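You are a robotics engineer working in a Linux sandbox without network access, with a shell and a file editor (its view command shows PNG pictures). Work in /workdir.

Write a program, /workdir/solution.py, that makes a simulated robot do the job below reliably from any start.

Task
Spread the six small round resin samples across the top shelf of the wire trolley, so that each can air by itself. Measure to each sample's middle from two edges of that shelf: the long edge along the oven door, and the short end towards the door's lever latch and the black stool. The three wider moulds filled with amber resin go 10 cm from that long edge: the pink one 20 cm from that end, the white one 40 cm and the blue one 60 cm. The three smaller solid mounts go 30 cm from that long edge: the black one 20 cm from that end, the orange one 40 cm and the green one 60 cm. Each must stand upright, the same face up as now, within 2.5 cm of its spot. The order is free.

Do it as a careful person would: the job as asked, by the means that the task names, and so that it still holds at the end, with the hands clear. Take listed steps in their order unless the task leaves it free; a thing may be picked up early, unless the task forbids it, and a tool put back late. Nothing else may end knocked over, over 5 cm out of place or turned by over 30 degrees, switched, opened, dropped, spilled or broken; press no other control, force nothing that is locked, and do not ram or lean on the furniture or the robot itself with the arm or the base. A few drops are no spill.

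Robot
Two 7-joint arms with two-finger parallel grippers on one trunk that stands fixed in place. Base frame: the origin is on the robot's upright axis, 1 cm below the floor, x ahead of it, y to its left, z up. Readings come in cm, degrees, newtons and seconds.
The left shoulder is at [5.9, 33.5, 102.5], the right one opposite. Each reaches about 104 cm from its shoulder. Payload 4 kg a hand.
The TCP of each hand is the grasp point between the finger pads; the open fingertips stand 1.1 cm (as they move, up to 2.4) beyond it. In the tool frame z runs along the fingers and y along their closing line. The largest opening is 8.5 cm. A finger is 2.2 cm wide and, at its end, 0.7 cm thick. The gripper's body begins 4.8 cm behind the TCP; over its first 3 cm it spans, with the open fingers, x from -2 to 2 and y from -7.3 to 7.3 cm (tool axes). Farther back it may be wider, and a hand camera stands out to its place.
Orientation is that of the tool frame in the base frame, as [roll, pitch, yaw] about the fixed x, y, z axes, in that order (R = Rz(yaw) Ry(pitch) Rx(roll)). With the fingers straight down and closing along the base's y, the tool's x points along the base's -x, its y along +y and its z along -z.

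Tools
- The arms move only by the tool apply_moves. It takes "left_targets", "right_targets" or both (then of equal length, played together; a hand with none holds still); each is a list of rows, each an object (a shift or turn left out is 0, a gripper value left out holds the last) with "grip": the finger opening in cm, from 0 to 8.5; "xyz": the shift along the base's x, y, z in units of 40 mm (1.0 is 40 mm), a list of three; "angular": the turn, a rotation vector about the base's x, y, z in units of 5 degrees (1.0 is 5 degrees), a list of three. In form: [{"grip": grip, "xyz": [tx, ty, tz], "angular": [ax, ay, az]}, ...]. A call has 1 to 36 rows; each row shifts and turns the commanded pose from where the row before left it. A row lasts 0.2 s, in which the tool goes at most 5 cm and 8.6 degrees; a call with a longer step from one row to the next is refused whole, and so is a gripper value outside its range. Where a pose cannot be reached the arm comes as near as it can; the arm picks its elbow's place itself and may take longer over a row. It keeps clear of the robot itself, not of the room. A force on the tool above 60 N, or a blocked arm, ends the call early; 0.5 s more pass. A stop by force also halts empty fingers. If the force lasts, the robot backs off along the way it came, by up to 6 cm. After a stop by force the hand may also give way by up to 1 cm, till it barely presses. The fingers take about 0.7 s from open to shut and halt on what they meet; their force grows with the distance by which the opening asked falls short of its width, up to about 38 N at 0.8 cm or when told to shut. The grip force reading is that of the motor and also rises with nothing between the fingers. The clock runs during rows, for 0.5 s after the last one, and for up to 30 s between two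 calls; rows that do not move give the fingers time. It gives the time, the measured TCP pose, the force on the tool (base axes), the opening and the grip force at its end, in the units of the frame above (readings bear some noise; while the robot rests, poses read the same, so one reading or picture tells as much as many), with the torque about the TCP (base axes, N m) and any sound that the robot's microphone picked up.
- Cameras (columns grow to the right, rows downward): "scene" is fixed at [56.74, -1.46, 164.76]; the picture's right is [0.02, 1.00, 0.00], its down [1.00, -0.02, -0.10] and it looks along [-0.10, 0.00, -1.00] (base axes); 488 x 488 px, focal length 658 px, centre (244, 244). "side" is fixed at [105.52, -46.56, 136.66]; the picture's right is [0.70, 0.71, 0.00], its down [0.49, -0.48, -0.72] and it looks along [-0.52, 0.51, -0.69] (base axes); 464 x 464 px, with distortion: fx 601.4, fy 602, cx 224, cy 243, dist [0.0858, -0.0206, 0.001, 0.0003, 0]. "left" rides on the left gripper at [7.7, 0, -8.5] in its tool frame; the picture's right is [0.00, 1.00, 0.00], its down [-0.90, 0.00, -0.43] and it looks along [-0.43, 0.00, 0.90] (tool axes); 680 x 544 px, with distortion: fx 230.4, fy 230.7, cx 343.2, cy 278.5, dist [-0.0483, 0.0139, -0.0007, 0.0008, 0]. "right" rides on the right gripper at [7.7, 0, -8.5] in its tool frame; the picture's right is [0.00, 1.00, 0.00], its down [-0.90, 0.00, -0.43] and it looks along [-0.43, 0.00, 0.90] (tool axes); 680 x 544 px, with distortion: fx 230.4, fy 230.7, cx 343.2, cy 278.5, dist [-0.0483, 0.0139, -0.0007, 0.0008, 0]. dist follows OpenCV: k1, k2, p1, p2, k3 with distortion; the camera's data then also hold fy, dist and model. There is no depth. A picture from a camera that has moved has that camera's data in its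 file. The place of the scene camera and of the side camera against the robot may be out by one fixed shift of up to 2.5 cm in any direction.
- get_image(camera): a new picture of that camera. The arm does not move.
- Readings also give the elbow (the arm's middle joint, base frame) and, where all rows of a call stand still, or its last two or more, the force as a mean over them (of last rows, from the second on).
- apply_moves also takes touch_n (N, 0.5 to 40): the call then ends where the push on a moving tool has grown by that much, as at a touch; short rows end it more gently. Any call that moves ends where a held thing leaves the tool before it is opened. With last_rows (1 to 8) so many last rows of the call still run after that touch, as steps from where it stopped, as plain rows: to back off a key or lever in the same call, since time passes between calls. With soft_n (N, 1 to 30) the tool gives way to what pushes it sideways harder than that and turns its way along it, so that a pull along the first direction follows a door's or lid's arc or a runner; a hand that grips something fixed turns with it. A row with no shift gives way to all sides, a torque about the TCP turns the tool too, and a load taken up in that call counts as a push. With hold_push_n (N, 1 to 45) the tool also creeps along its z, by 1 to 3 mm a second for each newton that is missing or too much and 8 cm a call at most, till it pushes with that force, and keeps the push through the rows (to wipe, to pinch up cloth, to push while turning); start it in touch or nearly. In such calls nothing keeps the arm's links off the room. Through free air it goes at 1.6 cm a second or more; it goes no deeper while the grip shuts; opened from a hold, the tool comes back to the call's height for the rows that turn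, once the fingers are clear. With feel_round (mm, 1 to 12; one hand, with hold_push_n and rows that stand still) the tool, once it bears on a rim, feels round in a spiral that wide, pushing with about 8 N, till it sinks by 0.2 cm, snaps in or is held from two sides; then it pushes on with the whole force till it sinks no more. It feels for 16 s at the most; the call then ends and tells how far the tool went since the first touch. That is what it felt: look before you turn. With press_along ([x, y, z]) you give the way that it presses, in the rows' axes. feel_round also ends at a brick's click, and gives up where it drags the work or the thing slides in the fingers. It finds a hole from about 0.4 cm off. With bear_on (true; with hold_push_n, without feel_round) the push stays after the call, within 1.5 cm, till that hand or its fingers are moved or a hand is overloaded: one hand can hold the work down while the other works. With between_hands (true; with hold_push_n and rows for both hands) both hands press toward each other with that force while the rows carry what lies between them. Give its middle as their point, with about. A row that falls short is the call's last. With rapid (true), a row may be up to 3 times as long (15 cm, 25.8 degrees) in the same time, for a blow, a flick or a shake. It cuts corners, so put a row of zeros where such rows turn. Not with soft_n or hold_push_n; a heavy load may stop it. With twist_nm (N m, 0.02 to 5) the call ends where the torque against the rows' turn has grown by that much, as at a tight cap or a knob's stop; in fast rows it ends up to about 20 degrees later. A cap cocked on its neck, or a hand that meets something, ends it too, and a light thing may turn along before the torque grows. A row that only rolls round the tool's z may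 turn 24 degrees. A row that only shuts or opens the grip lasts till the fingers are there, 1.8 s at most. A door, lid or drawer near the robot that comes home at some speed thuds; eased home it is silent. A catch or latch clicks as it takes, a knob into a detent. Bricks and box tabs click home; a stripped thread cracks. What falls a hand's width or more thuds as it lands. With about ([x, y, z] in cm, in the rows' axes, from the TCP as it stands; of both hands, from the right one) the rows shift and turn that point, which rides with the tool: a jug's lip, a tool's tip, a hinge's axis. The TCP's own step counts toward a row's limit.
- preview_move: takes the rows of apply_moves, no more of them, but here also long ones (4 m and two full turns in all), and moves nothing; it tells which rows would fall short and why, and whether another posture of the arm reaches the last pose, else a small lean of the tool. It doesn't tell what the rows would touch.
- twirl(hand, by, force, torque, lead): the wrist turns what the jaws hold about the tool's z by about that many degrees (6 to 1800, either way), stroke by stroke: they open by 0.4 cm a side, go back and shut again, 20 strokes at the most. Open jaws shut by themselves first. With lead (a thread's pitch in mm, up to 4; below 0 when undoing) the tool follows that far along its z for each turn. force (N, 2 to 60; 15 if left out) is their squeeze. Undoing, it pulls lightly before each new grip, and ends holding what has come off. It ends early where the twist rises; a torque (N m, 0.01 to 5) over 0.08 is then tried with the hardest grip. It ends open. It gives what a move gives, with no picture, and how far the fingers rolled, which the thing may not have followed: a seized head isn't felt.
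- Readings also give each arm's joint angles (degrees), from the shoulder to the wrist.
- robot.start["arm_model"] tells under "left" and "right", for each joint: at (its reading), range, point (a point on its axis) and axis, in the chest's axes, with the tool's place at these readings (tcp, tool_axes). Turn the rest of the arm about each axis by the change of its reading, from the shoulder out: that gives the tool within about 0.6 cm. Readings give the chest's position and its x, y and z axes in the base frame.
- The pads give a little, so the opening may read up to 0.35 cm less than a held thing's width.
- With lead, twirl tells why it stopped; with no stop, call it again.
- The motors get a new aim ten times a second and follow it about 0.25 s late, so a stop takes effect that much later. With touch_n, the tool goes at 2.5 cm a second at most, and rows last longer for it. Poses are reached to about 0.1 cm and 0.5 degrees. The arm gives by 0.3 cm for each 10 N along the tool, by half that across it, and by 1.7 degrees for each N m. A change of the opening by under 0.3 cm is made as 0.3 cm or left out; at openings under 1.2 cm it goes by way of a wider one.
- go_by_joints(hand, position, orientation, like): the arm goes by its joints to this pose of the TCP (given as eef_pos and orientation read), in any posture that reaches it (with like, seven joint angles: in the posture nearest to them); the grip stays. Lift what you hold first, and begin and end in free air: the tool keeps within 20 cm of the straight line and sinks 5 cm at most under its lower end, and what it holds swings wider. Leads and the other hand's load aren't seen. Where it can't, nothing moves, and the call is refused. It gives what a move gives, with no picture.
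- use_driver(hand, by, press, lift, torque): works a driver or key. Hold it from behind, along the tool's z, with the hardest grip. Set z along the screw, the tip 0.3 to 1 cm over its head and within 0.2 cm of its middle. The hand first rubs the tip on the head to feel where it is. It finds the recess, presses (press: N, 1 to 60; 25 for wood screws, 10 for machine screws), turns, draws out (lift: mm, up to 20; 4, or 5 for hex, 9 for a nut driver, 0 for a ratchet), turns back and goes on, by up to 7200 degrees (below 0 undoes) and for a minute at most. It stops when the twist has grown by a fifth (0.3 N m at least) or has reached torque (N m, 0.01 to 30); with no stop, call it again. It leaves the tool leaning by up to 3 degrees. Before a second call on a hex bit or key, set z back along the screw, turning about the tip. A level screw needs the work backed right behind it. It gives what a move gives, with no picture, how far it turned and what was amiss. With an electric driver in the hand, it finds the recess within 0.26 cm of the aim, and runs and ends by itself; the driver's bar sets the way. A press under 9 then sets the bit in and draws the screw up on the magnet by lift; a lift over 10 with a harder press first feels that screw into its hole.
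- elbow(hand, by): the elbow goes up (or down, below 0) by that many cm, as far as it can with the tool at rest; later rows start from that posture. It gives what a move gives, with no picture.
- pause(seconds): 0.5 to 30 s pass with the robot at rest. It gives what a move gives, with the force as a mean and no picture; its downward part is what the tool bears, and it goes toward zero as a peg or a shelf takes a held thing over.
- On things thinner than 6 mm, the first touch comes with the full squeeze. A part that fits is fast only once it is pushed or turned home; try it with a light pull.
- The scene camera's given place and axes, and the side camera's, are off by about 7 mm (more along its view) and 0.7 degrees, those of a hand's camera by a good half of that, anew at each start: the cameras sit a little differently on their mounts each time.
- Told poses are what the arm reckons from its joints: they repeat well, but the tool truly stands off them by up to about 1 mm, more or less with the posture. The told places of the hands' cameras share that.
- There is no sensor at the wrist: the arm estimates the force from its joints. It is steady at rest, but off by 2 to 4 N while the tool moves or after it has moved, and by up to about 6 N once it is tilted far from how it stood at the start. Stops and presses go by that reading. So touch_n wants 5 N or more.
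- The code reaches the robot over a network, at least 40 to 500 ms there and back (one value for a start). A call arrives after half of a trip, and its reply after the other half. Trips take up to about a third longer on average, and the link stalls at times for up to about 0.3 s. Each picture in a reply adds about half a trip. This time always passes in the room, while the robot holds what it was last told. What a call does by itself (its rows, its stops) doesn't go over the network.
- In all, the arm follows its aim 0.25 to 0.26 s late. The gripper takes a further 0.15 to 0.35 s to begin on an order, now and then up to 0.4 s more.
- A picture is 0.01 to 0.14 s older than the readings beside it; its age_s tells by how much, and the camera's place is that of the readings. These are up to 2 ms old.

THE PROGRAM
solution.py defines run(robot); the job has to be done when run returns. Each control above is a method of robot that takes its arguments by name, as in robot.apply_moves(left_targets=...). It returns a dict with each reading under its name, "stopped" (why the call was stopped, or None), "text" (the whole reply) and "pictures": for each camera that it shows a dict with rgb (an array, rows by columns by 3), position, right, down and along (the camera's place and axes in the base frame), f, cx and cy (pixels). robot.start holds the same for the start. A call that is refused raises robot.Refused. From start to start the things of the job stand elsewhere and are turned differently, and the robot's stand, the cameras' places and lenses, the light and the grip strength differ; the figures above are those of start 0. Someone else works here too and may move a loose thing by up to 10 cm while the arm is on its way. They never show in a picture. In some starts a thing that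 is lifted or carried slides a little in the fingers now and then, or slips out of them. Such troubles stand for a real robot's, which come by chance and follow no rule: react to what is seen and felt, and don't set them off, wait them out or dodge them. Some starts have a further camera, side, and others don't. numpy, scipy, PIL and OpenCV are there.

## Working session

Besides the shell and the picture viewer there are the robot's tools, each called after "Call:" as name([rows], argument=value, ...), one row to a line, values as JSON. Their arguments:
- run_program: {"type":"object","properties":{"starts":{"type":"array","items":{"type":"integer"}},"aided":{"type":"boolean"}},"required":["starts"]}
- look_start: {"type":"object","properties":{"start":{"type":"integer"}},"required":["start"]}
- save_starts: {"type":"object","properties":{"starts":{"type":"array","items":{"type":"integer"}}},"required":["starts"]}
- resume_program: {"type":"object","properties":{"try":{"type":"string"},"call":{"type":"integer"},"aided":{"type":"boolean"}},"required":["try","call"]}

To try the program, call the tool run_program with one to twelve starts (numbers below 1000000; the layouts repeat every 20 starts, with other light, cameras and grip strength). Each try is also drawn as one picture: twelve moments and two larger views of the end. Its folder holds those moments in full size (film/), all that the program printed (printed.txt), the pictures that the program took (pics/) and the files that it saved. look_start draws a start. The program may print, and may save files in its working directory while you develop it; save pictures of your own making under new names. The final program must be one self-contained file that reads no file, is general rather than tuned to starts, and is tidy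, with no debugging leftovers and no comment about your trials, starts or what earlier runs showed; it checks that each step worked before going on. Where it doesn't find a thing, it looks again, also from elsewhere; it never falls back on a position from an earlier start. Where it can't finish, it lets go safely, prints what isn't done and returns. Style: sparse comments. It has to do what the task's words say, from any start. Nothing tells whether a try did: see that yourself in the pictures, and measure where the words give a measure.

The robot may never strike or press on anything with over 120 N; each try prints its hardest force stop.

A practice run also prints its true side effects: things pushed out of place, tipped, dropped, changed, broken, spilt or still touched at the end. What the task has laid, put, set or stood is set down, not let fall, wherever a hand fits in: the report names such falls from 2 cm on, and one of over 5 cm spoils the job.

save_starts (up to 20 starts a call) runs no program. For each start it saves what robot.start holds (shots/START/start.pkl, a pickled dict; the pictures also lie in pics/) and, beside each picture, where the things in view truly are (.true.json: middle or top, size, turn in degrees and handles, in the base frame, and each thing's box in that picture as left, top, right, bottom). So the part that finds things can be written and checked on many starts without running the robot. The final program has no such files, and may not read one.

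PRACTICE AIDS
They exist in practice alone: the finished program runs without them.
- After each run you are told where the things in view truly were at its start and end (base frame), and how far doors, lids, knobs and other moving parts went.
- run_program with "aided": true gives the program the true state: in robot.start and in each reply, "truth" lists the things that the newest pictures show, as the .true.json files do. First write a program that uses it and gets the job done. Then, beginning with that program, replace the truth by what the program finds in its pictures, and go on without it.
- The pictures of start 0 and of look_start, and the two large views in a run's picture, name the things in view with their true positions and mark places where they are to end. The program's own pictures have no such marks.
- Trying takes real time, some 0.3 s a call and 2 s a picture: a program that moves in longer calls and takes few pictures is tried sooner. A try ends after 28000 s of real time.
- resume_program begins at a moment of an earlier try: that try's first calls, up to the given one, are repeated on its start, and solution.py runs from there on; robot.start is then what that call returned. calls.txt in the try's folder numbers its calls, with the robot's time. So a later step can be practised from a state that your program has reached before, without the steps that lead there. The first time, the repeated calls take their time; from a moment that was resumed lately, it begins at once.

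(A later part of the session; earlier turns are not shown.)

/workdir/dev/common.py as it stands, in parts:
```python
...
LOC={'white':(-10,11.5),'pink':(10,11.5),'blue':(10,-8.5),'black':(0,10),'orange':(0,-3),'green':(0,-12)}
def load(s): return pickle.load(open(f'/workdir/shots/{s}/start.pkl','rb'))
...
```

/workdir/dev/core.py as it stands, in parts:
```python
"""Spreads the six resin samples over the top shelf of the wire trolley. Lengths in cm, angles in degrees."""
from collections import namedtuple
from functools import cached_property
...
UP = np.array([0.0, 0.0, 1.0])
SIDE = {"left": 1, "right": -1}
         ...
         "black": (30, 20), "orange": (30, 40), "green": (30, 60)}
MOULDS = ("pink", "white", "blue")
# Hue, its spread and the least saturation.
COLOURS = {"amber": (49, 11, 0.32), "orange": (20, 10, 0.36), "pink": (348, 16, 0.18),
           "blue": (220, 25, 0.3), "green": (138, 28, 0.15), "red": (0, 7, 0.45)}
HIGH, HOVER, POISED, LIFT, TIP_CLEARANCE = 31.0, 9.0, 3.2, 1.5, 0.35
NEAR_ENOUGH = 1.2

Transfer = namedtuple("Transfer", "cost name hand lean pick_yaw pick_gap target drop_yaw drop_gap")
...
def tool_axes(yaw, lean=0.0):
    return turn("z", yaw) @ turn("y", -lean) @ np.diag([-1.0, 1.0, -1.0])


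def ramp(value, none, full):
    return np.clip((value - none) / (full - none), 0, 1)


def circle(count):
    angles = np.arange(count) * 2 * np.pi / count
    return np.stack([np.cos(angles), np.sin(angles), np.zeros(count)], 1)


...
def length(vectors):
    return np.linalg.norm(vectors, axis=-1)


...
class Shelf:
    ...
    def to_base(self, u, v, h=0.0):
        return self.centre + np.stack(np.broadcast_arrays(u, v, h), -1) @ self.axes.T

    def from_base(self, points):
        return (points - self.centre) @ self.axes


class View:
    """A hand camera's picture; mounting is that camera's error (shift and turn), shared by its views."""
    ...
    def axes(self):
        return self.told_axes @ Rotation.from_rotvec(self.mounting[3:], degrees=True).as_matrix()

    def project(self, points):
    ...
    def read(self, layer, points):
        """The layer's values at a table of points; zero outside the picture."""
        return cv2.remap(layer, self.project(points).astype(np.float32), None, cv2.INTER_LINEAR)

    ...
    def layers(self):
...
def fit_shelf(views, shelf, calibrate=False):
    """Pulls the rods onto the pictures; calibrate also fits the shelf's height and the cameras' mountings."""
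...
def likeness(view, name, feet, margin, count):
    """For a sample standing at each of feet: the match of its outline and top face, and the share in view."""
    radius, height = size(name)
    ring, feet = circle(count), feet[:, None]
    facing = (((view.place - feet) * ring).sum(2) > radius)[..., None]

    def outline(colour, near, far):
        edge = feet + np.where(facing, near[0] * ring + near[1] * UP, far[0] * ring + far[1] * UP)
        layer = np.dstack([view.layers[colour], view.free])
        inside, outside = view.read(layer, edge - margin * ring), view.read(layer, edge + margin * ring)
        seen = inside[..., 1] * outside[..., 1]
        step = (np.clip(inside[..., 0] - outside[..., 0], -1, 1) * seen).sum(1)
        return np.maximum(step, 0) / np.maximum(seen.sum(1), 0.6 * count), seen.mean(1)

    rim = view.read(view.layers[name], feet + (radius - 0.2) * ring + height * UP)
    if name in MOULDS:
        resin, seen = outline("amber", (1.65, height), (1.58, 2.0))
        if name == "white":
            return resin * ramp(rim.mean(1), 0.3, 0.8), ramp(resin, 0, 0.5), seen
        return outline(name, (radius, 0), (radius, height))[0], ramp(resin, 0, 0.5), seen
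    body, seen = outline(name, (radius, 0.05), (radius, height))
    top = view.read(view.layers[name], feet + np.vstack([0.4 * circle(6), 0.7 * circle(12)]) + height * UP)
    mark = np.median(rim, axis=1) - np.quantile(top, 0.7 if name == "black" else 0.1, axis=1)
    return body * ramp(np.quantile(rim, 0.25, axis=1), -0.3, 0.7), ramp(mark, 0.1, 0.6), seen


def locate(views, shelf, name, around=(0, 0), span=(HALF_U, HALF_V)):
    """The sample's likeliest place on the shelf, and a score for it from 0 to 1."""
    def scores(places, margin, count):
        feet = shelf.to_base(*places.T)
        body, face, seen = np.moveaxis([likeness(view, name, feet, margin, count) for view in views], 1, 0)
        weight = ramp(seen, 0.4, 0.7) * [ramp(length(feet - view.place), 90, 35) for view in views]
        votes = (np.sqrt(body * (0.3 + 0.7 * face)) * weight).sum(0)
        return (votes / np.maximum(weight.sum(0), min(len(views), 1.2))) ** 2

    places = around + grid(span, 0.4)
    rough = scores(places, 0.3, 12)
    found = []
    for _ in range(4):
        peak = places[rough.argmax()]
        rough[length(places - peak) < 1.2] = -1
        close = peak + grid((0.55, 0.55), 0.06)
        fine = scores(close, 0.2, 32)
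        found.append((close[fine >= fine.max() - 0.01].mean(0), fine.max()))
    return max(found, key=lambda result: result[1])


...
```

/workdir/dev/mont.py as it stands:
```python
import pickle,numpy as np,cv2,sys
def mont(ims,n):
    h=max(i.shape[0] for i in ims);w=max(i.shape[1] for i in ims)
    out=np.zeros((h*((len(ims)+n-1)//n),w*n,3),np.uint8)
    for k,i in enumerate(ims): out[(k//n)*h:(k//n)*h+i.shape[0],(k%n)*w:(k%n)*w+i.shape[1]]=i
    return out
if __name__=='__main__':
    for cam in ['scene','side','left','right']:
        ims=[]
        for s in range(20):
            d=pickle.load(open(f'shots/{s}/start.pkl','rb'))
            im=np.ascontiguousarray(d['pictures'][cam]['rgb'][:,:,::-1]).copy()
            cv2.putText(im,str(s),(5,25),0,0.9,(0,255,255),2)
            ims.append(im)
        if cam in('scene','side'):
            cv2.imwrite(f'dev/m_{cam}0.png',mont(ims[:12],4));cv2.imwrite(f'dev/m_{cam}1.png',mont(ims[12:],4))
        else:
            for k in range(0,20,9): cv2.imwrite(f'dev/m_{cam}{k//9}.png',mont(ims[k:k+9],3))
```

```bash
cd /workdir/dev && cat > replay.py <<'E'
import pickle,glob,json,numpy as np,cv2,importlib,sys
import core
from mont import mont
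def pics(d): return [f for f in sorted(glob.glob(d+'/pics/*.png')) if not f.split('/')[-1].startswith('000')]
def picture(f):
    p=json.load(open(f[:-4]+'.json'));p['rgb']=cv2.imread(f)[:,:,::-1].copy();return p
_logs={}
def get(run,k):
    d='/workdir/runs/'+run
    if d not in _logs: _logs[d]=(pickle.load(open(d+'/log.pkl','rb')),pics(d))
    log,fs=_logs[d];e=log[k]
    return core.View(picture(fs[k]),e['hand'],e['reading'],e['mounting'].copy(),e['white']),core.Shelf(*e['shelf']),e
def nlooks(run): return len(pickle.load(open('/workdir/runs/'+run+'/log.pkl','rb')))
def crop(v,P,half=80,layer=None,size=320):
    q=v.project(np.asarray(P)).round().astype(int)
    im=v.rgb if layer is None else np.dstack([np.clip(layer,0,1)*255]*3)
    im=cv2.getRectSubPix(im.astype(np.uint8),(2*half,2*half),(float(q[0]),float(q[1])))
    return cv2.resize(im,(size,size),interpolation=cv2.INTER_CUBIC)[:,:,::-1].copy()
E
cat ../runs/008_start42/pics/007_left.json | tr -d ' \n'; echo; python - <<'E'
from replay import *
ims=[]
for run,k,n,pl in [('008_start42',19,'white',(-10,11.5)),('008_start42',20,'white',(-10,11.5)),('008_start34',13,'black',(-4.86,-5.08))]:
    v,s,e=get(run,k);P=s.to_base(*pl,1.5)
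    ims+=[cv2.resize((v.rgb*(0.6+0.4*v.free[...,None])).astype(np.uint8)[:,:,::-1],(400,320)),crop(v,P),crop(v,P,layer=v.layers[n]),crop(v,P,layer=v.layers['amber'])]
cv2.imwrite('t.png',mont(ims,4))
E
```

```text
{"position":[62.59,18.72,96.9],"right":[-0.1443,0.9895,0.0058],"down":[0.8948,0.1279,0.4278],"along":[0.4226,0.067,-0.9038],"f":230.4,"cx":343.2,"cy":278.5,"fy":230.7,"dist":[-0.0483,0.0139,-0.0007,0.0008,0],"model":"radial","age_s":0.025}
```

View /workdir/dev/t.png

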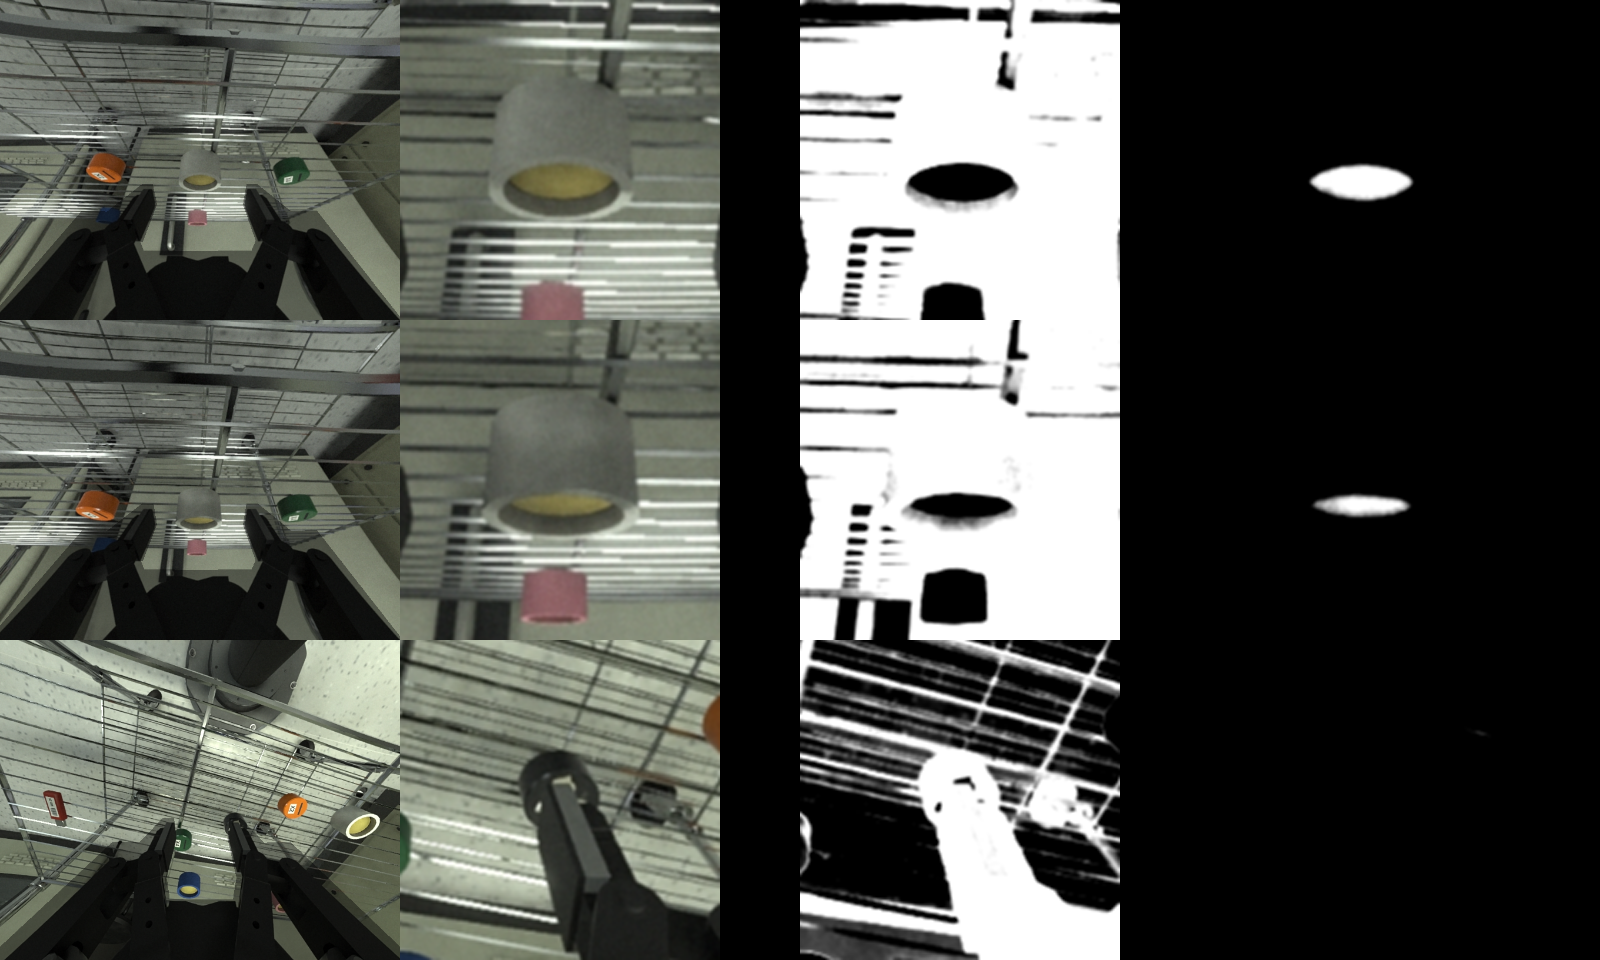

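```bash
cd /workdir/dev && cat >> replay.py <<'E'
import itertools
from common import LOC
def truths(run):
    """per look: {name: (centre, tilt)} of last known places"""
    t0,rep=pickle.load(open('/workdir/runs/'+run+'/replies.pkl','rb'))
    sh=[t for t in t0 if 'top shelf' in t['name']][0];s=core.Shelf(sh['top'],sh['yaw'])
    now={n:(s.to_base(*LOC[n],1),0) for n in LOC};out=[]
    for n,a,r in [(0,0,{'truth':t0})]+rep:
        for key,names in(('mould',('pink','white','blue')),('mount',('black','orange','green'))):
            th=[t for t in r['truth'] if t['name'].endswith(key)]
            best=min(itertools.combinations(names,len(th)),key=lambda c:sum(min(np.linalg.norm(now[m][0]-t['centre']),3+.01*np.linalg.norm(now[m][0]-t['centre'])) for m,t in zip(c,th)))
            for m,t in zip(best,th): now[m]=(np.array(t['centre']),t['tilt'])
        if n=='get_image': out.append(dict(now))
    return out
def groups(run):
    """multi-view groups: (first look, count)"""
    out=[];last=-1
    for l in open('/workdir/runs/'+run+'/printed.txt'):
        w=l.split()
        if w[:1]==['look']: last=int(w[1])
        if w[:1]==['settle'] and int(w[1])>1: out.append((last-int(w[1])+1,int(w[1])))
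    return out
def group_views(run,k,n):
    log=pickle.load(open('/workdir/runs/'+run+'/log.pkl','rb'))
    vs=[get(run,i)[0] for i in range(k,k+n)];m={v.hand:v.mounting for v in vs}
    for v in vs: v.mounting=m[v.hand]
    s=core.fit_shelf(vs,get(run,k+n-1)[1],calibrate=n>4)
    return vs,s
E
cat > mkset.py <<'E'
import sys,os
from replay import *
from multiprocessing import Pool
def one(run):
    f='/workdir/runs/'+run+'/groups.pkl'
    if os.path.exists(f): return
    T=truths(run);out=[]
    for k,n in groups(run):
        vs,s=group_views(run,k,n)
        out.append((k,n,{v.hand:v.mounting for v in vs},(s.centre,s.yaw),T[k+n-1]))
    pickle.dump(out,open(f,'wb'))
runs=[d.split('/')[-1] for p in sys.argv[1:] for d in sorted(glob.glob('/workdir/runs/'+p))]
Pool(2).map(one,runs)
E
cat > ev_multi.py <<'E'
import sys
from replay import *
from multiprocessing import Pool
cv2.setNumThreads(1)
def load_group(run,g):
    k,n,m,sh,T=g
    vs=[get(run,i)[0] for i in range(k,k+n)]
    for v in vs: v.mounting=m[v.hand]
    return vs,core.Shelf(*sh),T
def one(run):
    rows=[]
    for g in pickle.load(open('/workdir/runs/'+run+'/groups.pkl','rb')):
        vs,s,T=load_group(run,g)
        for name in core.SPOTS:
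            tp=s.from_base(T[name][0])[:2]
            p,sc=core.locate(vs,s,name,tp,(1,1))
            og=core.grid
            core.grid=lambda span,step:(lambda G:G[core.length(G-tp)>4.2] if span[0]>5 else G)(og(span,step))
            fp,fs=core.locate(vs,s,name)
            core.grid=og
            rows.append((run,g[0],g[1],name,sc,np.linalg.norm(p-tp),fs,fp.round(1)))
    return rows
if __name__=='__main__':
    runs=[d.split('/')[-2] for p in sys.argv[1:] for d in sorted(glob.glob('/workdir/runs/'+p+'/groups.pkl'))]
    rows=sum(Pool(2).map(one,runs),[])
    for name in core.SPOTS:
        R=[r for r in rows if r[3]==name];a=np.array([r[4:7] for r in R])
        print(name,'true',np.percentile(a[:,0],[0,5,50]).round(2),'err',np.percentile(a[:,1],[50,100]).round(2),'false',np.percentile(a[:,2],[50,95,100]).round(2))
        for r in sorted(R,key=lambda r:r[4]-r[6])[:4]: print('     ',r[:3],'%.2f %.2f %.2f'%r[4:7],r[7])
E
export OMP_NUM_THREADS=1 OPENBLAS_NUM_THREADS=1; time python mkset.py '007_*' '008_*'; time python ev_multi.py '007_*' '008_*'
```

```text
pink true [0.39 0.51 0.84] err [0.07 0.32] false [0.07 0.08 0.08]
      ('008_start27', 30, 4) 0.39 0.17 0.06 [ -0.8 -31.8]
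      ('008_start42', 83, 4) 0.49 0.05 0.07 [ -0.8 -31.9]
      ('007_start2', 38, 4) 0.51 0.23 0.07 [ -0.9 -32. ]
      ('008_start22', 49, 4) 0.51 0.21 0.07 [ -0.8 -32. ]
white true [0.31 0.43 0.69] err [0.11 0.26] false [0.07 0.12 0.15]
      ('008_start34', 14, 6) 0.31 0.26 0.07 [10.3 -8.6]
      ('007_start3', 0, 6) 0.39 0.03 0.06 [10.3 -8.3]
      ('007_start7', 0, 6) 0.43 0.09 0.08 [10.3 -8.5]
      ('008_start22', 0, 6) 0.40 0.08 0.04 [10.4 -8.4]
blue true [0.53 0.65 0.87] err [0.07 0.25] false [0.03 0.04 0.04]
      ('008_start27', 30, 4) 0.53 0.11 0.03 [ 6.3 20.1]
      ('007_start5', 32, 4) 0.61 0.03 0.04 [ 7.3 18.3]
      ('007_start3', 30, 4) 0.63 0.13 0.04 [ 6.7 19. ]
      ('008_start19', 42, 4) 0.65 0.09 0.04 [ 7.1 19. ]
black true [0.31 0.48 0.82] err [0.09 0.2 ] false [0.1  0.16 0.24]
      ('008_start34', 14, 6) 0.31 0.07 0.10 [-18.2 -30.6]
      ('008_start27', 30, 4) 0.49 0.17 0.12 [17.6 -9.5]
      ('008_start14', 30, 4) 0.47 0.03 0.09 [ 16.3 -27.6]
      ('007_start12', 32, 4) 0.45 0.07 0.05 [ 19.6 -20.2]
orange true [0.35 0.63 0.92] err [0.07 0.18] false [0.03 0.08 0.16]
      ('008_start42', 39, 6) 0.35 0.03 0.04 [10.6 11.7]
      ('008_start34', 14, 6) 0.61 0.11 0.02 [10.6 11.9]
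      ('008_start42', 48, 6) 0.62 0.18 0.02 [10.6 11.5]
      ('008_start22', 23, 6) 0.64 0.03 0.03 [10.5 11.8]
green true [0.4  0.47 0.88] err [0.08 0.24] false [0. 0. 0.]
      ('008_start42', 48, 6) 0.40 0.06 0.00 [-14.4  19.6]
      ('008_start18', 34, 4) 0.43 0.12 0.00 [-6.8 24.8]
      ('008_start34', 40, 4) 0.45 0.24 0.00 [-8.8 26. ]
      ('008_start14', 30, 4) 0.48 0.12 0.00 [-8.  25.6]
real	0m41.771s
user	0m43.664s
sys	0m13.405s

real	1m48.561s
user	2m53.008s
sys	0m18.441s
```

```bash
cd /workdir/dev && cat > show_multi.py <<'E'
from ev_multi import *
def show(cases):
    ims=[]
    for run,k,name in cases:
        g=[g for g in pickle.load(open('/workdir/runs/'+run+'/groups.pkl','rb')) if g[0]==k][0]
        vs,s,T=load_group(run,g);tp=s.from_base(T[name][0])[:2];row=[]
        for v in vs:
            P=s.to_base(*tp,1.2);im=crop(v,P,int(900/np.linalg.norm(P-v.place))+6,size=200)
            b,f,se=[x[0] for x in core.likeness(v,name,s.to_base(*tp)[None],0.2,32)]
            cv2.putText(im,'%.2f %.2f %.2f %d'%(b,f,se,np.linalg.norm(P-v.place)),(2,14),0,0.5,(0,255,255),1);row.append(im)
        ims+=row+[np.zeros((200,200,3),np.uint8)]*(6-len(row))
    cv2.imwrite('t.png',mont(ims,6))
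if __name__=='__main__':
    show([('008_start27',30,'pink'),('008_start34',14,'white'),('007_start3',0,'white'),('008_start34',14,'black'),('008_start42',39,'orange'),('008_start42',48,'green')])
E
python show_multi.py
```

```text
(no output)
```

View /workdir/dev/t.png

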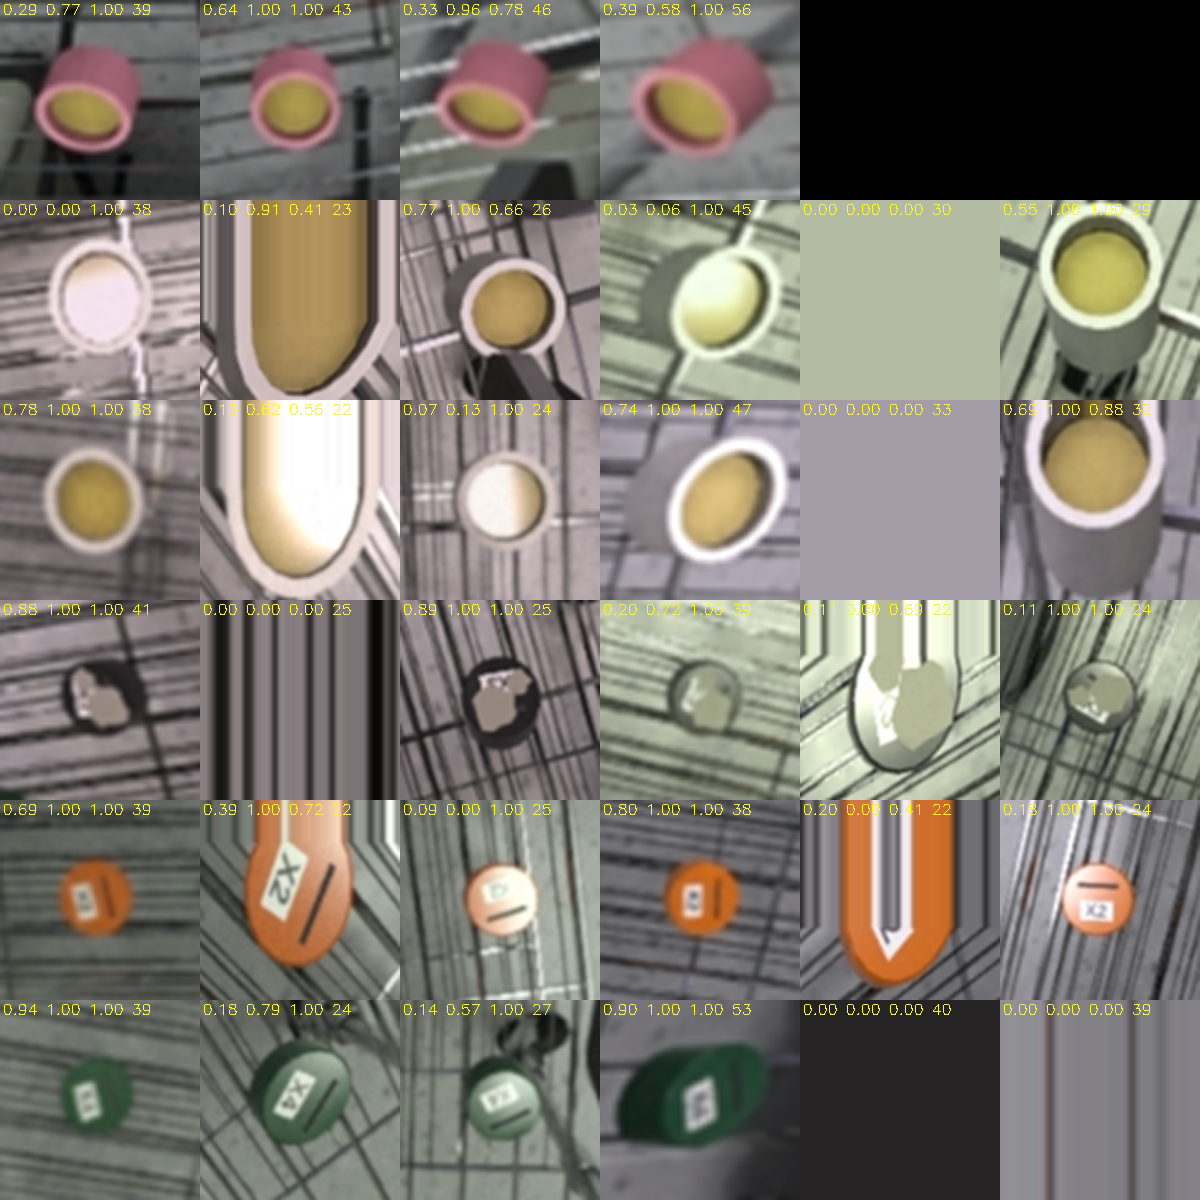

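```bash
cd /workdir/dev && cat > around.py <<'E'
import sys,pickle,numpy as np
run,a,b=sys.argv[1],int(sys.argv[2]),int(sys.argv[3])
t0,rep=pickle.load(open('/workdir/runs/'+run+'/replies.pkl','rb'))
print('==',run)
for k in range(a-1,b):
    n,args,r=rep[k]
    if n!='apply_moves': print(k+1,n);continue
    h='left' if 'left_targets' in args else 'right';p=np.array(r[h+'_eef_pos'])
    t=min([t for t in r['truth'] if 'resin' in t['name']],key=lambda t:np.linalg.norm(t['centre']-p))
    print(k+1,len(args[h+'_targets']),args[h+'_targets'][0].get('grip'),r['t'],p,r[h+'_orientation'],'gap',r[h+'_finger_gap'],r[h+'_finger_force'],'F',r[h+'_force'],t['centre'],t['tilt'],t['foot_top_z'],(r['stopped'] or '')[28:60])
E
python around.py 008_start15 66 76; python around.py 007_start2 110 117; python around.py 007_start8 82 88; python - <<'E'
import pickle
from common import load
m=load(0)['arm_model']['left']
for j in (m['joints'] if 'joints' in m else m): print(j if not isinstance(j,str) else (j,m[j]))
t0,rep=pickle.load(open('/workdir/runs/008_start15/replies.pkl','rb'))
print(rep[68][2]['text'])
E
```

```text
== 008_start15
66 get_image
67 1 2.5 152.4 [60.15 10.09 61.19] [-179.8, 0.0, 176.9] gap 3.2 34.5 F [-0.6, -0.8, 4.0] [60.1, 10.1, 59.4] 0 [58.5, 60.3] 
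68 3 None 153.7 [60.12 10.13 62.64] [179.8, -0.3, 176.9] gap 3.2 34.9 F [0.2, -0.9, 3.0] [60.1, 10.1, 60.9] 0 [59.9, 61.8] 
69 18 None 156.3 [55.51 29.15 62.72] [179.9, 0.1, -160.3] gap 2.48 0.2 F [1.0, -2.0, 4.0] [56.8, 26.2, 59.7] 10 [58.5, 60.8] ): the held thing left the tool;
70 1 5.140000000000001 157.6 [55.5  29.17 62.72] [179.8, 0.1, -160.4] gap 5.2 0.1 F [0.7, -2.1, 2.4] [56.8, 26.1, 59.4] 0 [58.5, 60.3] 
71 5 None 159.2 [55.49 29.23 67.53] [179.8, 0.2, -160.4] gap 5.2 0.0 F [1.4, -1.5, 0.5] [56.8, 26.1, 59.4] 0 [58.5, 60.3] 
72 get_image
73 2 None 161.0 [56.73 26.09 68.08] [-179.9, -0.3, -168.1] gap 5.2 0.0 F [0.7, -1.3, 2.3] [56.8, 26.1, 59.4] 0 [58.5, 60.3] 
74 1 8.5 162.3 [56.83 26.05 68.02] [-179.8, -0.3, -168.0] gap 8.47 0.0 F [1.1, -1.1, 3.0] [56.8, 26.1, 59.4] 0 [58.5, 60.3] 
75 get_image
76 5 None 164.4 [56.69 26.18 62.99] [179.9, 0.0, -168.0] gap 8.47 0.1 F [2.8, -2.4, 2.0] [56.8, 26.1, 59.4] 0 [58.5, 60.3] 
== 007_start2
110 8 None 223.1 [82.98 -6.03 60.35] [180.0, 30.2, 179.5] gap 8.5 0.1 F [-0.4, -1.5, 0.9] [83.4, -6.0, 58.8] 0 [57.5, 60.1] 
111 get_image
112 1 3.3 225.1 [82.97 -6.01 60.39] [179.9, 30.3, 179.4] gap 3.86 14.6 F [-0.5, -1.2, 1.4] [83.4, -6.1, 58.8] 0 [57.5, 60.1] 
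113 3 None 226.4 [83.03 -6.07 61.84] [-179.8, 29.8, 179.5] gap 3.94 0.6 F [-0.4, 1.2, 0.8] [83.4, -6.1, 59.5] 1 [58.2, 60.9] 
114 8 None 228.7 [73.01  2.47 61.84] [-180.0, 30.2, -171.8] gap 3.82 13.2 F [-1.2, 1.4, 1.4] [74.3, 2.6, 58.9] 1 [57.5, 60.2] 
115 14 None 230.3 [73.05  2.5  61.76] [179.9, 30.2, -171.9] gap 3.82 13.6 F [-0.6, 1.1, 2.1] [74.4, 2.7, 58.8] 0 [57.5, 60.1] ): the force on the tool changed
116 13 None 232.0 [73.02  2.51 61.77] [179.9, 30.2, -171.9] gap 3.82 14.5 F [-0.7, 1.7, 2.5] [74.3, 2.7, 58.8] 0 [57.5, 60.1] ): the force on the tool changed
117 1 6.16 233.3 [73.02  2.51 61.76] [179.9, 30.2, -171.9] gap 6.2 0.1 F [-0.6, 1.8, 2.0] [74.3, 2.7, 58.8] 0 [57.5, 60.1] 
== 007_start8
82 1 3.3 167.9 [66.1   3.14 61.91] [-180.0, 0.1, 172.9] gap 3.9 17.4 F [-0.9, 0.6, -0.2] [66.2, 3.1, 60.6] 0 [59.3, 61.9] 
83 3 None 169.1 [65.99  3.16 63.3 ] [-179.9, 0.0, 172.9] gap 3.9 17.4 F [0.0, 0.4, -2.1] [66.1, 3.1, 62.1] 0 [60.8, 63.4] 
84 22 None 174.1 [67.88 33.29 63.5 ] [180.0, -0.1, -160.1] gap 3.65 9.5 F [-1.5, 0.1, 2.4] [66.0, 32.6, 60.7] 1 [59.3, 62.0] 
85 15 None 175.4 [67.93 33.33 63.5 ] [180.0, -0.1, -160.1] gap 3.65 9.7 F [0.5, -0.5, -0.7] [66.1, 32.6, 60.7] 1 [59.3, 62.0] : the force on the tool changed 
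86 15 None 176.8 [67.92 33.32 63.49] [180.0, -0.1, -160.1] gap 3.65 9.8 F [0.3, -0.3, -0.4] [66.1, 32.6, 60.7] 1 [59.3, 62.0] : the force on the tool changed 
87 1 6.16 178.2 [67.93 33.32 63.49] [180.0, -0.1, -160.1] gap 6.21 0.1 F [0.5, -0.2, -0.7] [66.1, 32.6, 60.6] 0 [59.3, 61.9] 
88 5 None 179.7 [67.93 33.26 68.35] [180.0, -0.1, -160.1] gap 6.21 0.0 F [2.0, 1.5, -2.2] [66.1, 32.6, 60.6] 0 [59.3, 61.9] 
('at', [-8.61, 42.53, -36.25, 78.77, 25.72, 67.01, 149.56])
('range', [[-175.0, 175.0], [-126.0, 126.0], [-175.0, 175.0], [2.0, 145.0], [-175.0, 175.0], [-117.0, 117.0], [-175.0, 175.0]])
('point', [[6.0, 33.0, -12.84], [5.92, 33.53, 0.0], [19.88, 36.29, 15.5], [33.75, 37.87, 31.26], [50.08, 27.6, 23.36], [58.48, 22.64, 19.22], [58.46, 22.63, 2.48]])
('axis', [[0.0, 0.0, -1.0], [-0.1497, 0.9887, 0.0], [0.6683, 0.1012, 0.737], [0.3101, 0.8626, -0.3997], [0.7933, -0.4665, -0.3912], [0.5068, 0.8621, -0.0003], [-0.0008, 0.0001, -1.0]])
('slides', [False, False, False, False, False, False, False])
('tcp', [58.45, 22.63, -11.73])
('tool_axes', [[-1.0, 0.0002, 0.0008], [0.0002, 1.0, 0.0001], [-0.0008, 0.0001, -1.0]])
t: 156.3
left_eef_pos: [55.51, 29.15, 62.72]
left_orientation: [179.9, 0.1, -160.3]
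left_force: [1.0, -2.0, 4.0]
left_moment: [0.46, 0.01, 0.05]
left_finger_gap: 2.48
left_finger_force: 0.2
left_joint angles: [-11.3, 65.6, -25.6, 94.0, 48.4, 32.0, 116.8]
left_elbow: [43.39, 41.11, 120.09]
right_eef_pos: [45.01, -49.98, 92.48]
right_orientation: [179.9, -0.2, 135.2]
right_force: [0.0, -0.1, 0.0]
right_moment: [-0.06, -0.01, 0.03]
right_finger_gap: 5.13
right_finger_force: 0.1
right_joint angles: [-51.4, 29.1, -40.3, 99.9, 21.3, 59.0, 138.8]
right_elbow: [18.0, -49.1, 139.43]
left joints allow a turn about the tool's z of: [70.0, -360.0]
chest position: [-0.01, 0.0, 102.49]
chest axes: [[1.0, 0.0, 0.0], [0.0, 1.0, 0.0], [0.0, 0.0, 1.0]]
stopped in row 11 (left hand): the held thing left the tool; the commanded pose is now the measured one
```

```bash
cd /workdir/dev && cat > ev_single.py <<'E'
import sys
from replay import *
from multiprocessing import Pool
cv2.setNumThreads(1)
def spots(run):
    out=[];last=None
    for l in open('/workdir/runs/'+run+'/printed.txt'):
        w=l.split()
        if w[:1]==['look']: last=int(w[1])
        if w[:1]==['locate'] and w[2]=='1' and last is not None: out.append((last,w[1]));last=None
    return out
def one(run):
    rows=[];T=truths(run)
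    for k,name in spots(run):
        v,s,e=get(run,k);tp=s.from_base(T[k][name][0])[:2]
        p,sc=core.locate([v],s,name,tp,(1,1))
        og=core.grid
        core.grid=lambda span,step:(lambda G:G[core.length(G)>4.2] if span[0]>5 else G)(og(span,step))
        fp,fs=core.locate([v],s,name,tp,(13,13))
        core.grid=og
        rows.append((run,k,1,name,sc,np.linalg.norm(p-tp),fs,fp.round(1)))
    return rows
if __name__=='__main__':
    runs=[d.split('/')[-2] for p in sys.argv[1:] for d in sorted(glob.glob('/workdir/runs/'+p+'/replies.pkl'))]
    rows=sum(Pool(2).map(one,runs),[])
    for name in core.SPOTS:
        R=[r for r in rows if r[3]==name];a=np.array([r[4:7] for r in R])
        print(name,'true',np.percentile(a[:,0],[0,5,50]).round(2),'err',np.percentile(a[:,1],[50,95,100]).round(2),'false',np.percentile(a[:,2],[50,95,100]).round(2))
        for r in sorted(R,key=lambda r:r[4]-r[6])[:4]: print('     ',r[:2],'%.2f %.2f %.2f'%r[4:7],r[7])
E
export OMP_NUM_THREADS=1 OPENBLAS_NUM_THREADS=1; time python ev_single.py '007_*' '008_*'
```

```text
pink true [0.86 0.97 1.  ] err [0.09 0.22 0.28] false [0.05 0.09 0.1 ]
      ('007_start2', 24) 0.86 0.04 0.05 [18.5 11.8]
      ('007_start5', 31) 0.92 0.09 0.05 [ -0.7 -28.1]
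      ('007_start5', 30) 0.92 0.09 0.05 [18.8 11.5]
      ('008_start22', 40) 0.97 0.03 0.09 [ -0.9 -26.9]
white true [0.42 0.49 1.  ] err [0.13 0.23 0.3 ] false [0.   0.06 0.1 ]
      ('008_start42', 38) 0.42 0.16 0.00 [-13.1   4.9]
      ('008_start42', 29) 0.43 0.17 0.00 [-12.6   6.8]
      ('008_start42', 56) 0.45 0.29 0.00 [-12.6   7.2]
      ('008_start22', 22) 0.46 0.20 0.00 [-12.4   1.1]
blue true [0.77 0.93 1.  ] err [0.11 0.22 0.28] false [0.05 0.05 0.06]
      ('008_start27', 28) 0.77 0.28 0.05 [ 20.5 -11.6]
      ('007_start2', 31) 0.89 0.09 0.05 [18.1 -8. ]
      ('008_start22', 43) 0.90 0.08 0.05 [18.5 -8.1]
      ('008_start42', 76) 0.92 0.15 0.06 [18.3 -8. ]
black true [0.07 0.73 0.9 ] err [0.12 0.26 0.51] false [0.27 0.48 0.62]
      ('008_start34', 13) 0.07 0.51 0.26 [-17.  -10.8]
      ('007_start3', 11) 0.87 0.15 0.62 [-0.2 13.9]
      ('007_start9', 13) 0.91 0.27 0.60 [-0.4 13.8]
      ('008_start19', 20) 0.79 0.08 0.42 [ -1.4 -19.5]
orange true [0.98 1.   1.  ] err [0.08 0.21 0.29] false [0.01 0.02 0.02]
      ('008_start22', 14) 0.98 0.19 0.01 [ 9.4 -5.4]
      ('007_start8', 9) 0.98 0.08 0.00 [-22.4 -11.1]
      ('008_start22', 6) 1.00 0.06 0.02 [-12.1  -3.3]
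      ('007_start7', 7) 1.00 0.19 0.02 [ -2.6 -13.5]
green true [0.73 0.81 0.96] err [0.11 0.24 0.32] false [0.   0.01 0.01]
      ('008_start15', 25) 0.73 0.00 0.00 [-22.4   8.9]
      ('008_start42', 17) 0.74 0.20 0.00 [-22.3   8.8]
      ('007_start9', 23) 0.76 0.19 0.00 [-19.3  20.3]
      ('007_start2', 17) 0.80 0.07 0.00 [-22.3   8.8]
real	0m32.902s
user	0m59.338s
sys	0m1.245s
```

```bash
cd /workdir/dev && python - <<'E'
from replay import *
ims=[]
for run,k,n,pl in [('007_start3',11,'black',(-.2,13.9)),('007_start9',13,'black',(-.4,13.8)),('008_start19',20,'black',(-1.4,-19.5))]:
    v,s,e=get(run,k);P=s.to_base(*pl,1.0)
    ims+=[cv2.resize((v.rgb*(0.6+0.4*v.free[...,None])).astype(np.uint8)[:,:,::-1],(400,320)),crop(v,P),crop(v,P,layer=v.layers[n]),crop(v,P,layer=v.free)]
cv2.imwrite('t.png',mont(ims,4))
E
```

```text
(no output)
```

View /workdir/dev/t.png

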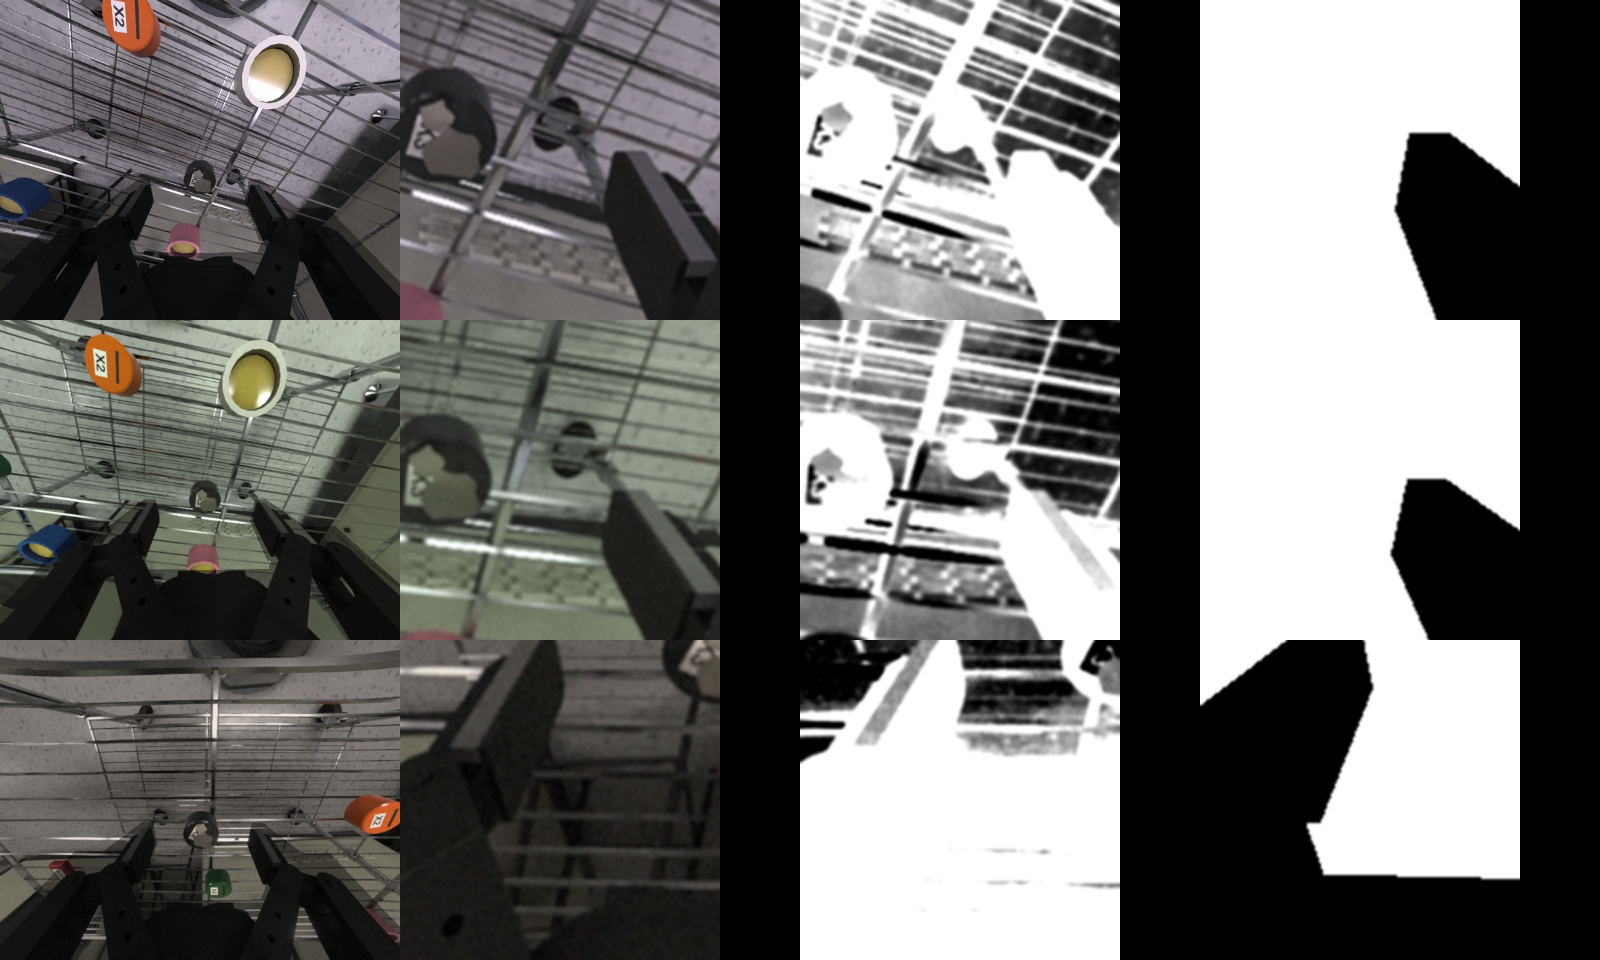

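```bash
cd /workdir/dev && cp core.py core_v1.py && python - <<'E'
s=open('core.py').read()
def rep(a,b):
    global s
    assert s.count(a)==1,(s.count(a),a)
    s=s.replace(a,b)
rep("from collections import namedtuple","from collections import Counter, namedtuple")
rep("NEAR_ENOUGH = 1.2\n","NEAR_ENOUGH = 0.9\nFAINT, FAIR, CLEAR = 0.2, 0.5, 0.7\n")
rep('''def ramp(value''','''def halfway(hand, first, second):
    """The orientation between two others, the way round that this wrist can roll."""
    yaws = [(SIDE[hand] * np.degrees(np.arctan2(-axes[0, 1], axes[1, 1])) + 100) % 360 - 100 for axes in (first, second)]
    tilt = Rotation.from_rotvec(np.cross(first[:, 2] + second[:, 2], UP) / 2).as_matrix()
    return tilt @ tool_axes(SIDE[hand] * np.mean(yaws))


def ramp(value''')
a=s.index("    ring, feet = circle(count), feet[:, None]");b=s.index("def locate(")
s=s[:a]+'''    ring, feet = circle(count), feet[:, None]
    to_camera = view.place - feet

    def outline(colour, edge):
        layer = np.dstack([view.layers[colour], view.free])
        inside, outside = view.read(layer, edge - margin * ring), view.read(layer, edge + margin * ring)
        seen = inside[..., 1] * outside[..., 1]
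        step = (np.clip(inside[..., 0] - outside[..., 0], -1, 1) * seen).sum(1)
        return np.maximum(step, 0) / np.maximum(seen.sum(1), 0.6 * count), seen.mean(1)

    far_side = ((to_camera * ring).sum(2) < radius)[..., None]
    body, seen = outline(name, feet + radius * ring + np.where(far_side, height, 0.03) * UP)
    rim = view.read(view.layers[name], feet + (radius - 0.2) * ring + height * UP)
    if name in MOULDS:
        # The near wall hides part of the resin and leaves a lens of it in view.
        offset = -to_camera * (1, 1, 0) * (height - RESIN_LEVEL) / (to_camera[..., 2:] - height) / 2
        along = np.abs((offset * ring).sum(2, keepdims=True))
        extent = np.sqrt(np.maximum(RESIN_RADIUS ** 2 - length(offset)[..., None] ** 2, 0) + along ** 2) - along
        resin, _ = outline("amber", feet + offset + extent * ring + RESIN_LEVEL * UP)
        if name == "white":
            body = resin * ramp(rim.mean(1), 0.3, 0.8)
        return body, ramp(resin, 0, 0.5), seen
    top = view.read(view.layers[name], feet + np.vstack([0.4 * circle(6), 0.7 * circle(12)]) + height * UP)
    mark = np.median(rim, axis=1) - np.quantile(top, 0.7 if name == "black" else 0.1, axis=1)
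    return body * ramp(np.quantile(rim, 0.25, axis=1), -0.3, 0.7), ramp(mark, 0.1, 0.6), seen


'''+s[b:]
rep('MOULDS = ("pink", "white", "blue")\n','MOULDS = ("pink", "white", "blue")\nRESIN_RADIUS, RESIN_LEVEL = 1.62, 2.0\n')
rep("(0.3 + 0.7 * face)","(0.15 + 0.85 * face)")
open('core.py','w').write(s)
E
export OMP_NUM_THREADS=1 OPENBLAS_NUM_THREADS=1; python ev_single.py '007_*' '008_*' | grep -v "^   .*\(orange\)"; python ev_multi.py '007_*' '008_*' | grep -v "^   "
```

```text
pink true [0.85 0.96 1.  ] err [0.09 0.22 0.32] false [0.02 0.05 0.05]
      ('007_start2', 24) 0.85 0.07 0.02 [16.9 15.2]
      ('007_start5', 31) 0.90 0.06 0.02 [ -0.7 -28.1]
      ('007_start5', 30) 0.92 0.07 0.02 [18.7 11.5]
      ('008_start42', 69) 0.93 0.19 0.02 [18.5 11.4]
white true [0.61 0.68 1.  ] err [0.12 0.38 0.52] false [0.   0.03 0.06]
      ('008_start22', 31) 0.61 0.46 0.00 [-11.6   1.9]
      ('008_start22', 22) 0.61 0.48 0.00 [-13.2   7.5]
      ('008_start42', 20) 0.67 0.32 0.00 [-13.9   6. ]
      ('008_start42', 56) 0.67 0.52 0.00 [-13.    7.6]
blue true [0.78 0.93 1.  ] err [0.11 0.22 0.28] false [0.02 0.03 0.03]
      ('008_start27', 28) 0.78 0.18 0.03 [ 20. -12.]
      ('007_start2', 31) 0.89 0.07 0.03 [18.  -7.7]
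      ('008_start27', 27) 0.90 0.09 0.02 [ 17.9 -10.1]
      ('008_start22', 43) 0.90 0.07 0.03 [18.5 -8.2]
black true [0.05 0.73 0.9 ] err [0.11 0.25 0.41] false [0.27 0.49 0.63]
      ('008_start34', 13) 0.05 0.41 0.23 [-17.  -10.8]
      ('007_start3', 11) 0.87 0.16 0.63 [-0.2 13.9]
      ('007_start9', 13) 0.91 0.27 0.60 [-0.4 13.8]
      ('008_start19', 20) 0.79 0.08 0.42 [ -1.4 -19.5]
orange true [0.97 1.   1.  ] err [0.08 0.21 0.27] false [0.   0.01 0.01]
      ('008_start22', 14) 0.97 0.16 0.01 [ 9.4 -5.5]
      ('007_start8', 9) 0.98 0.08 0.00 [-22.4 -11.1]
      ('008_start20', 6) 0.99 0.27 0.00 [-6.9 -2.7]
      ('008_start22', 6) 1.00 0.04 0.01 [-12.   -3.4]
green true [0.73 0.81 0.96] err [0.11 0.25 0.32] false [0.   0.01 0.01]
      ('008_start15', 25) 0.73 0.00 0.00 [-22.4   8.9]
      ('008_start42', 17) 0.73 0.18 0.00 [-22.3   8.8]
      ('007_start9', 23) 0.75 0.19 0.00 [-19.3  20.3]
      ('008_start22', 19) 0.78 0.06 0.00 [-22.3   8.7]
pink true [0.38 0.5  0.85] err [0.08 0.32] false [0.04 0.04 0.04]
white true [0.33 0.45 0.72] err [0.09 0.21] false [0.05 0.11 0.15]
blue true [0.52 0.65 0.89] err [0.08 0.22] false [0.01 0.02 0.02]
black true [0.31 0.46 0.82] err [0.11 0.2 ] false [0.1  0.15 0.2 ]
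orange true [0.34 0.63 0.92] err [0.07 0.2 ] false [0.03 0.07 0.16]
green true [0.39 0.46 0.87] err [0.08 0.24] false [0. 0. 0.]
```

```bash
cd /workdir/dev && cat > moves.py <<'E'
import sys,glob,pickle,itertools,numpy as np,core
from common import LOC
for d in sorted(sum([glob.glob('/workdir/runs/'+p) for p in sys.argv[1:]],[])):
    t0,rep=pickle.load(open(d+'/replies.pkl','rb'))
    sh=[t for t in t0 if 'top shelf' in t['name']][0];s=core.Shelf(sh['top'],sh['yaw'])
    now={n:s.to_base(*LOC[n],1) for n in LOC};now['drive']=s.to_base(0,-31,.5);last=None;closed=0
    for k,(n,a,r) in enumerate(rep):
        if 't' in r: last=r
        closed=3 if min(last['left_finger_gap'],last['right_finger_gap'])<4.5 else closed-1
        for key,names in(('mould',('pink','white','blue')),('mount',('black','orange','green')),('drive',('drive',))):
            th=[t for t in r['truth'] if t['name'].endswith(key)]
            best=min(itertools.combinations(names,len(th)),key=lambda c:sum(min(np.linalg.norm(now[m]-t['centre']),3+.01*np.linalg.norm(now[m]-t['centre'])) for m,t in zip(c,th)))
            for m,t in zip(best,th):
                if np.linalg.norm(now[m]-t['centre'])>0.7 and closed<=0:
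                    print(d.split('/')[-1],k+1,last['t'],m,s.from_base(now[m])[:2].round(1),s.from_base(np.array(t['centre']))[:2].round(1),'tilt',t['tilt'])
                now[m]=np.array(t['centre'])
E
python moves.py '007_*' '008_*'
```

```text
007_start10 34 78.6 black [ 0.1 10. ] [ 1.5 15.1] tilt 0
007_start12 35 93.8 black [ 0. 10.] [-5.6 12.4] tilt 0
007_start4 64 145.3 green [  0.1 -12.1] [ -6.8 -10.7] tilt 0
007_start5 34 76.4 black [ 0.1 10. ] [1.4 5.2] tilt 0
007_start9 21 67.7 orange [ 0. -3.] [6.7 1. ] tilt 0
008_start15 104 214.3 pink [10.  11.6] [ 4.4 13.9] tilt 0
008_start20 17 53.9 orange [ 0. -3.] [ 2.4 -2.6] tilt 0
008_start20 18 53.9 orange [ 2.4 -2.6] [ 5.4 -2. ] tilt 0
008_start20 19 56.4 orange [ 5.4 -2. ] [ 9.1 -1.2] tilt 0
008_start22 21 61.8 orange [ 0.1 -3. ] [ 5.3 -2.4] tilt 0
```

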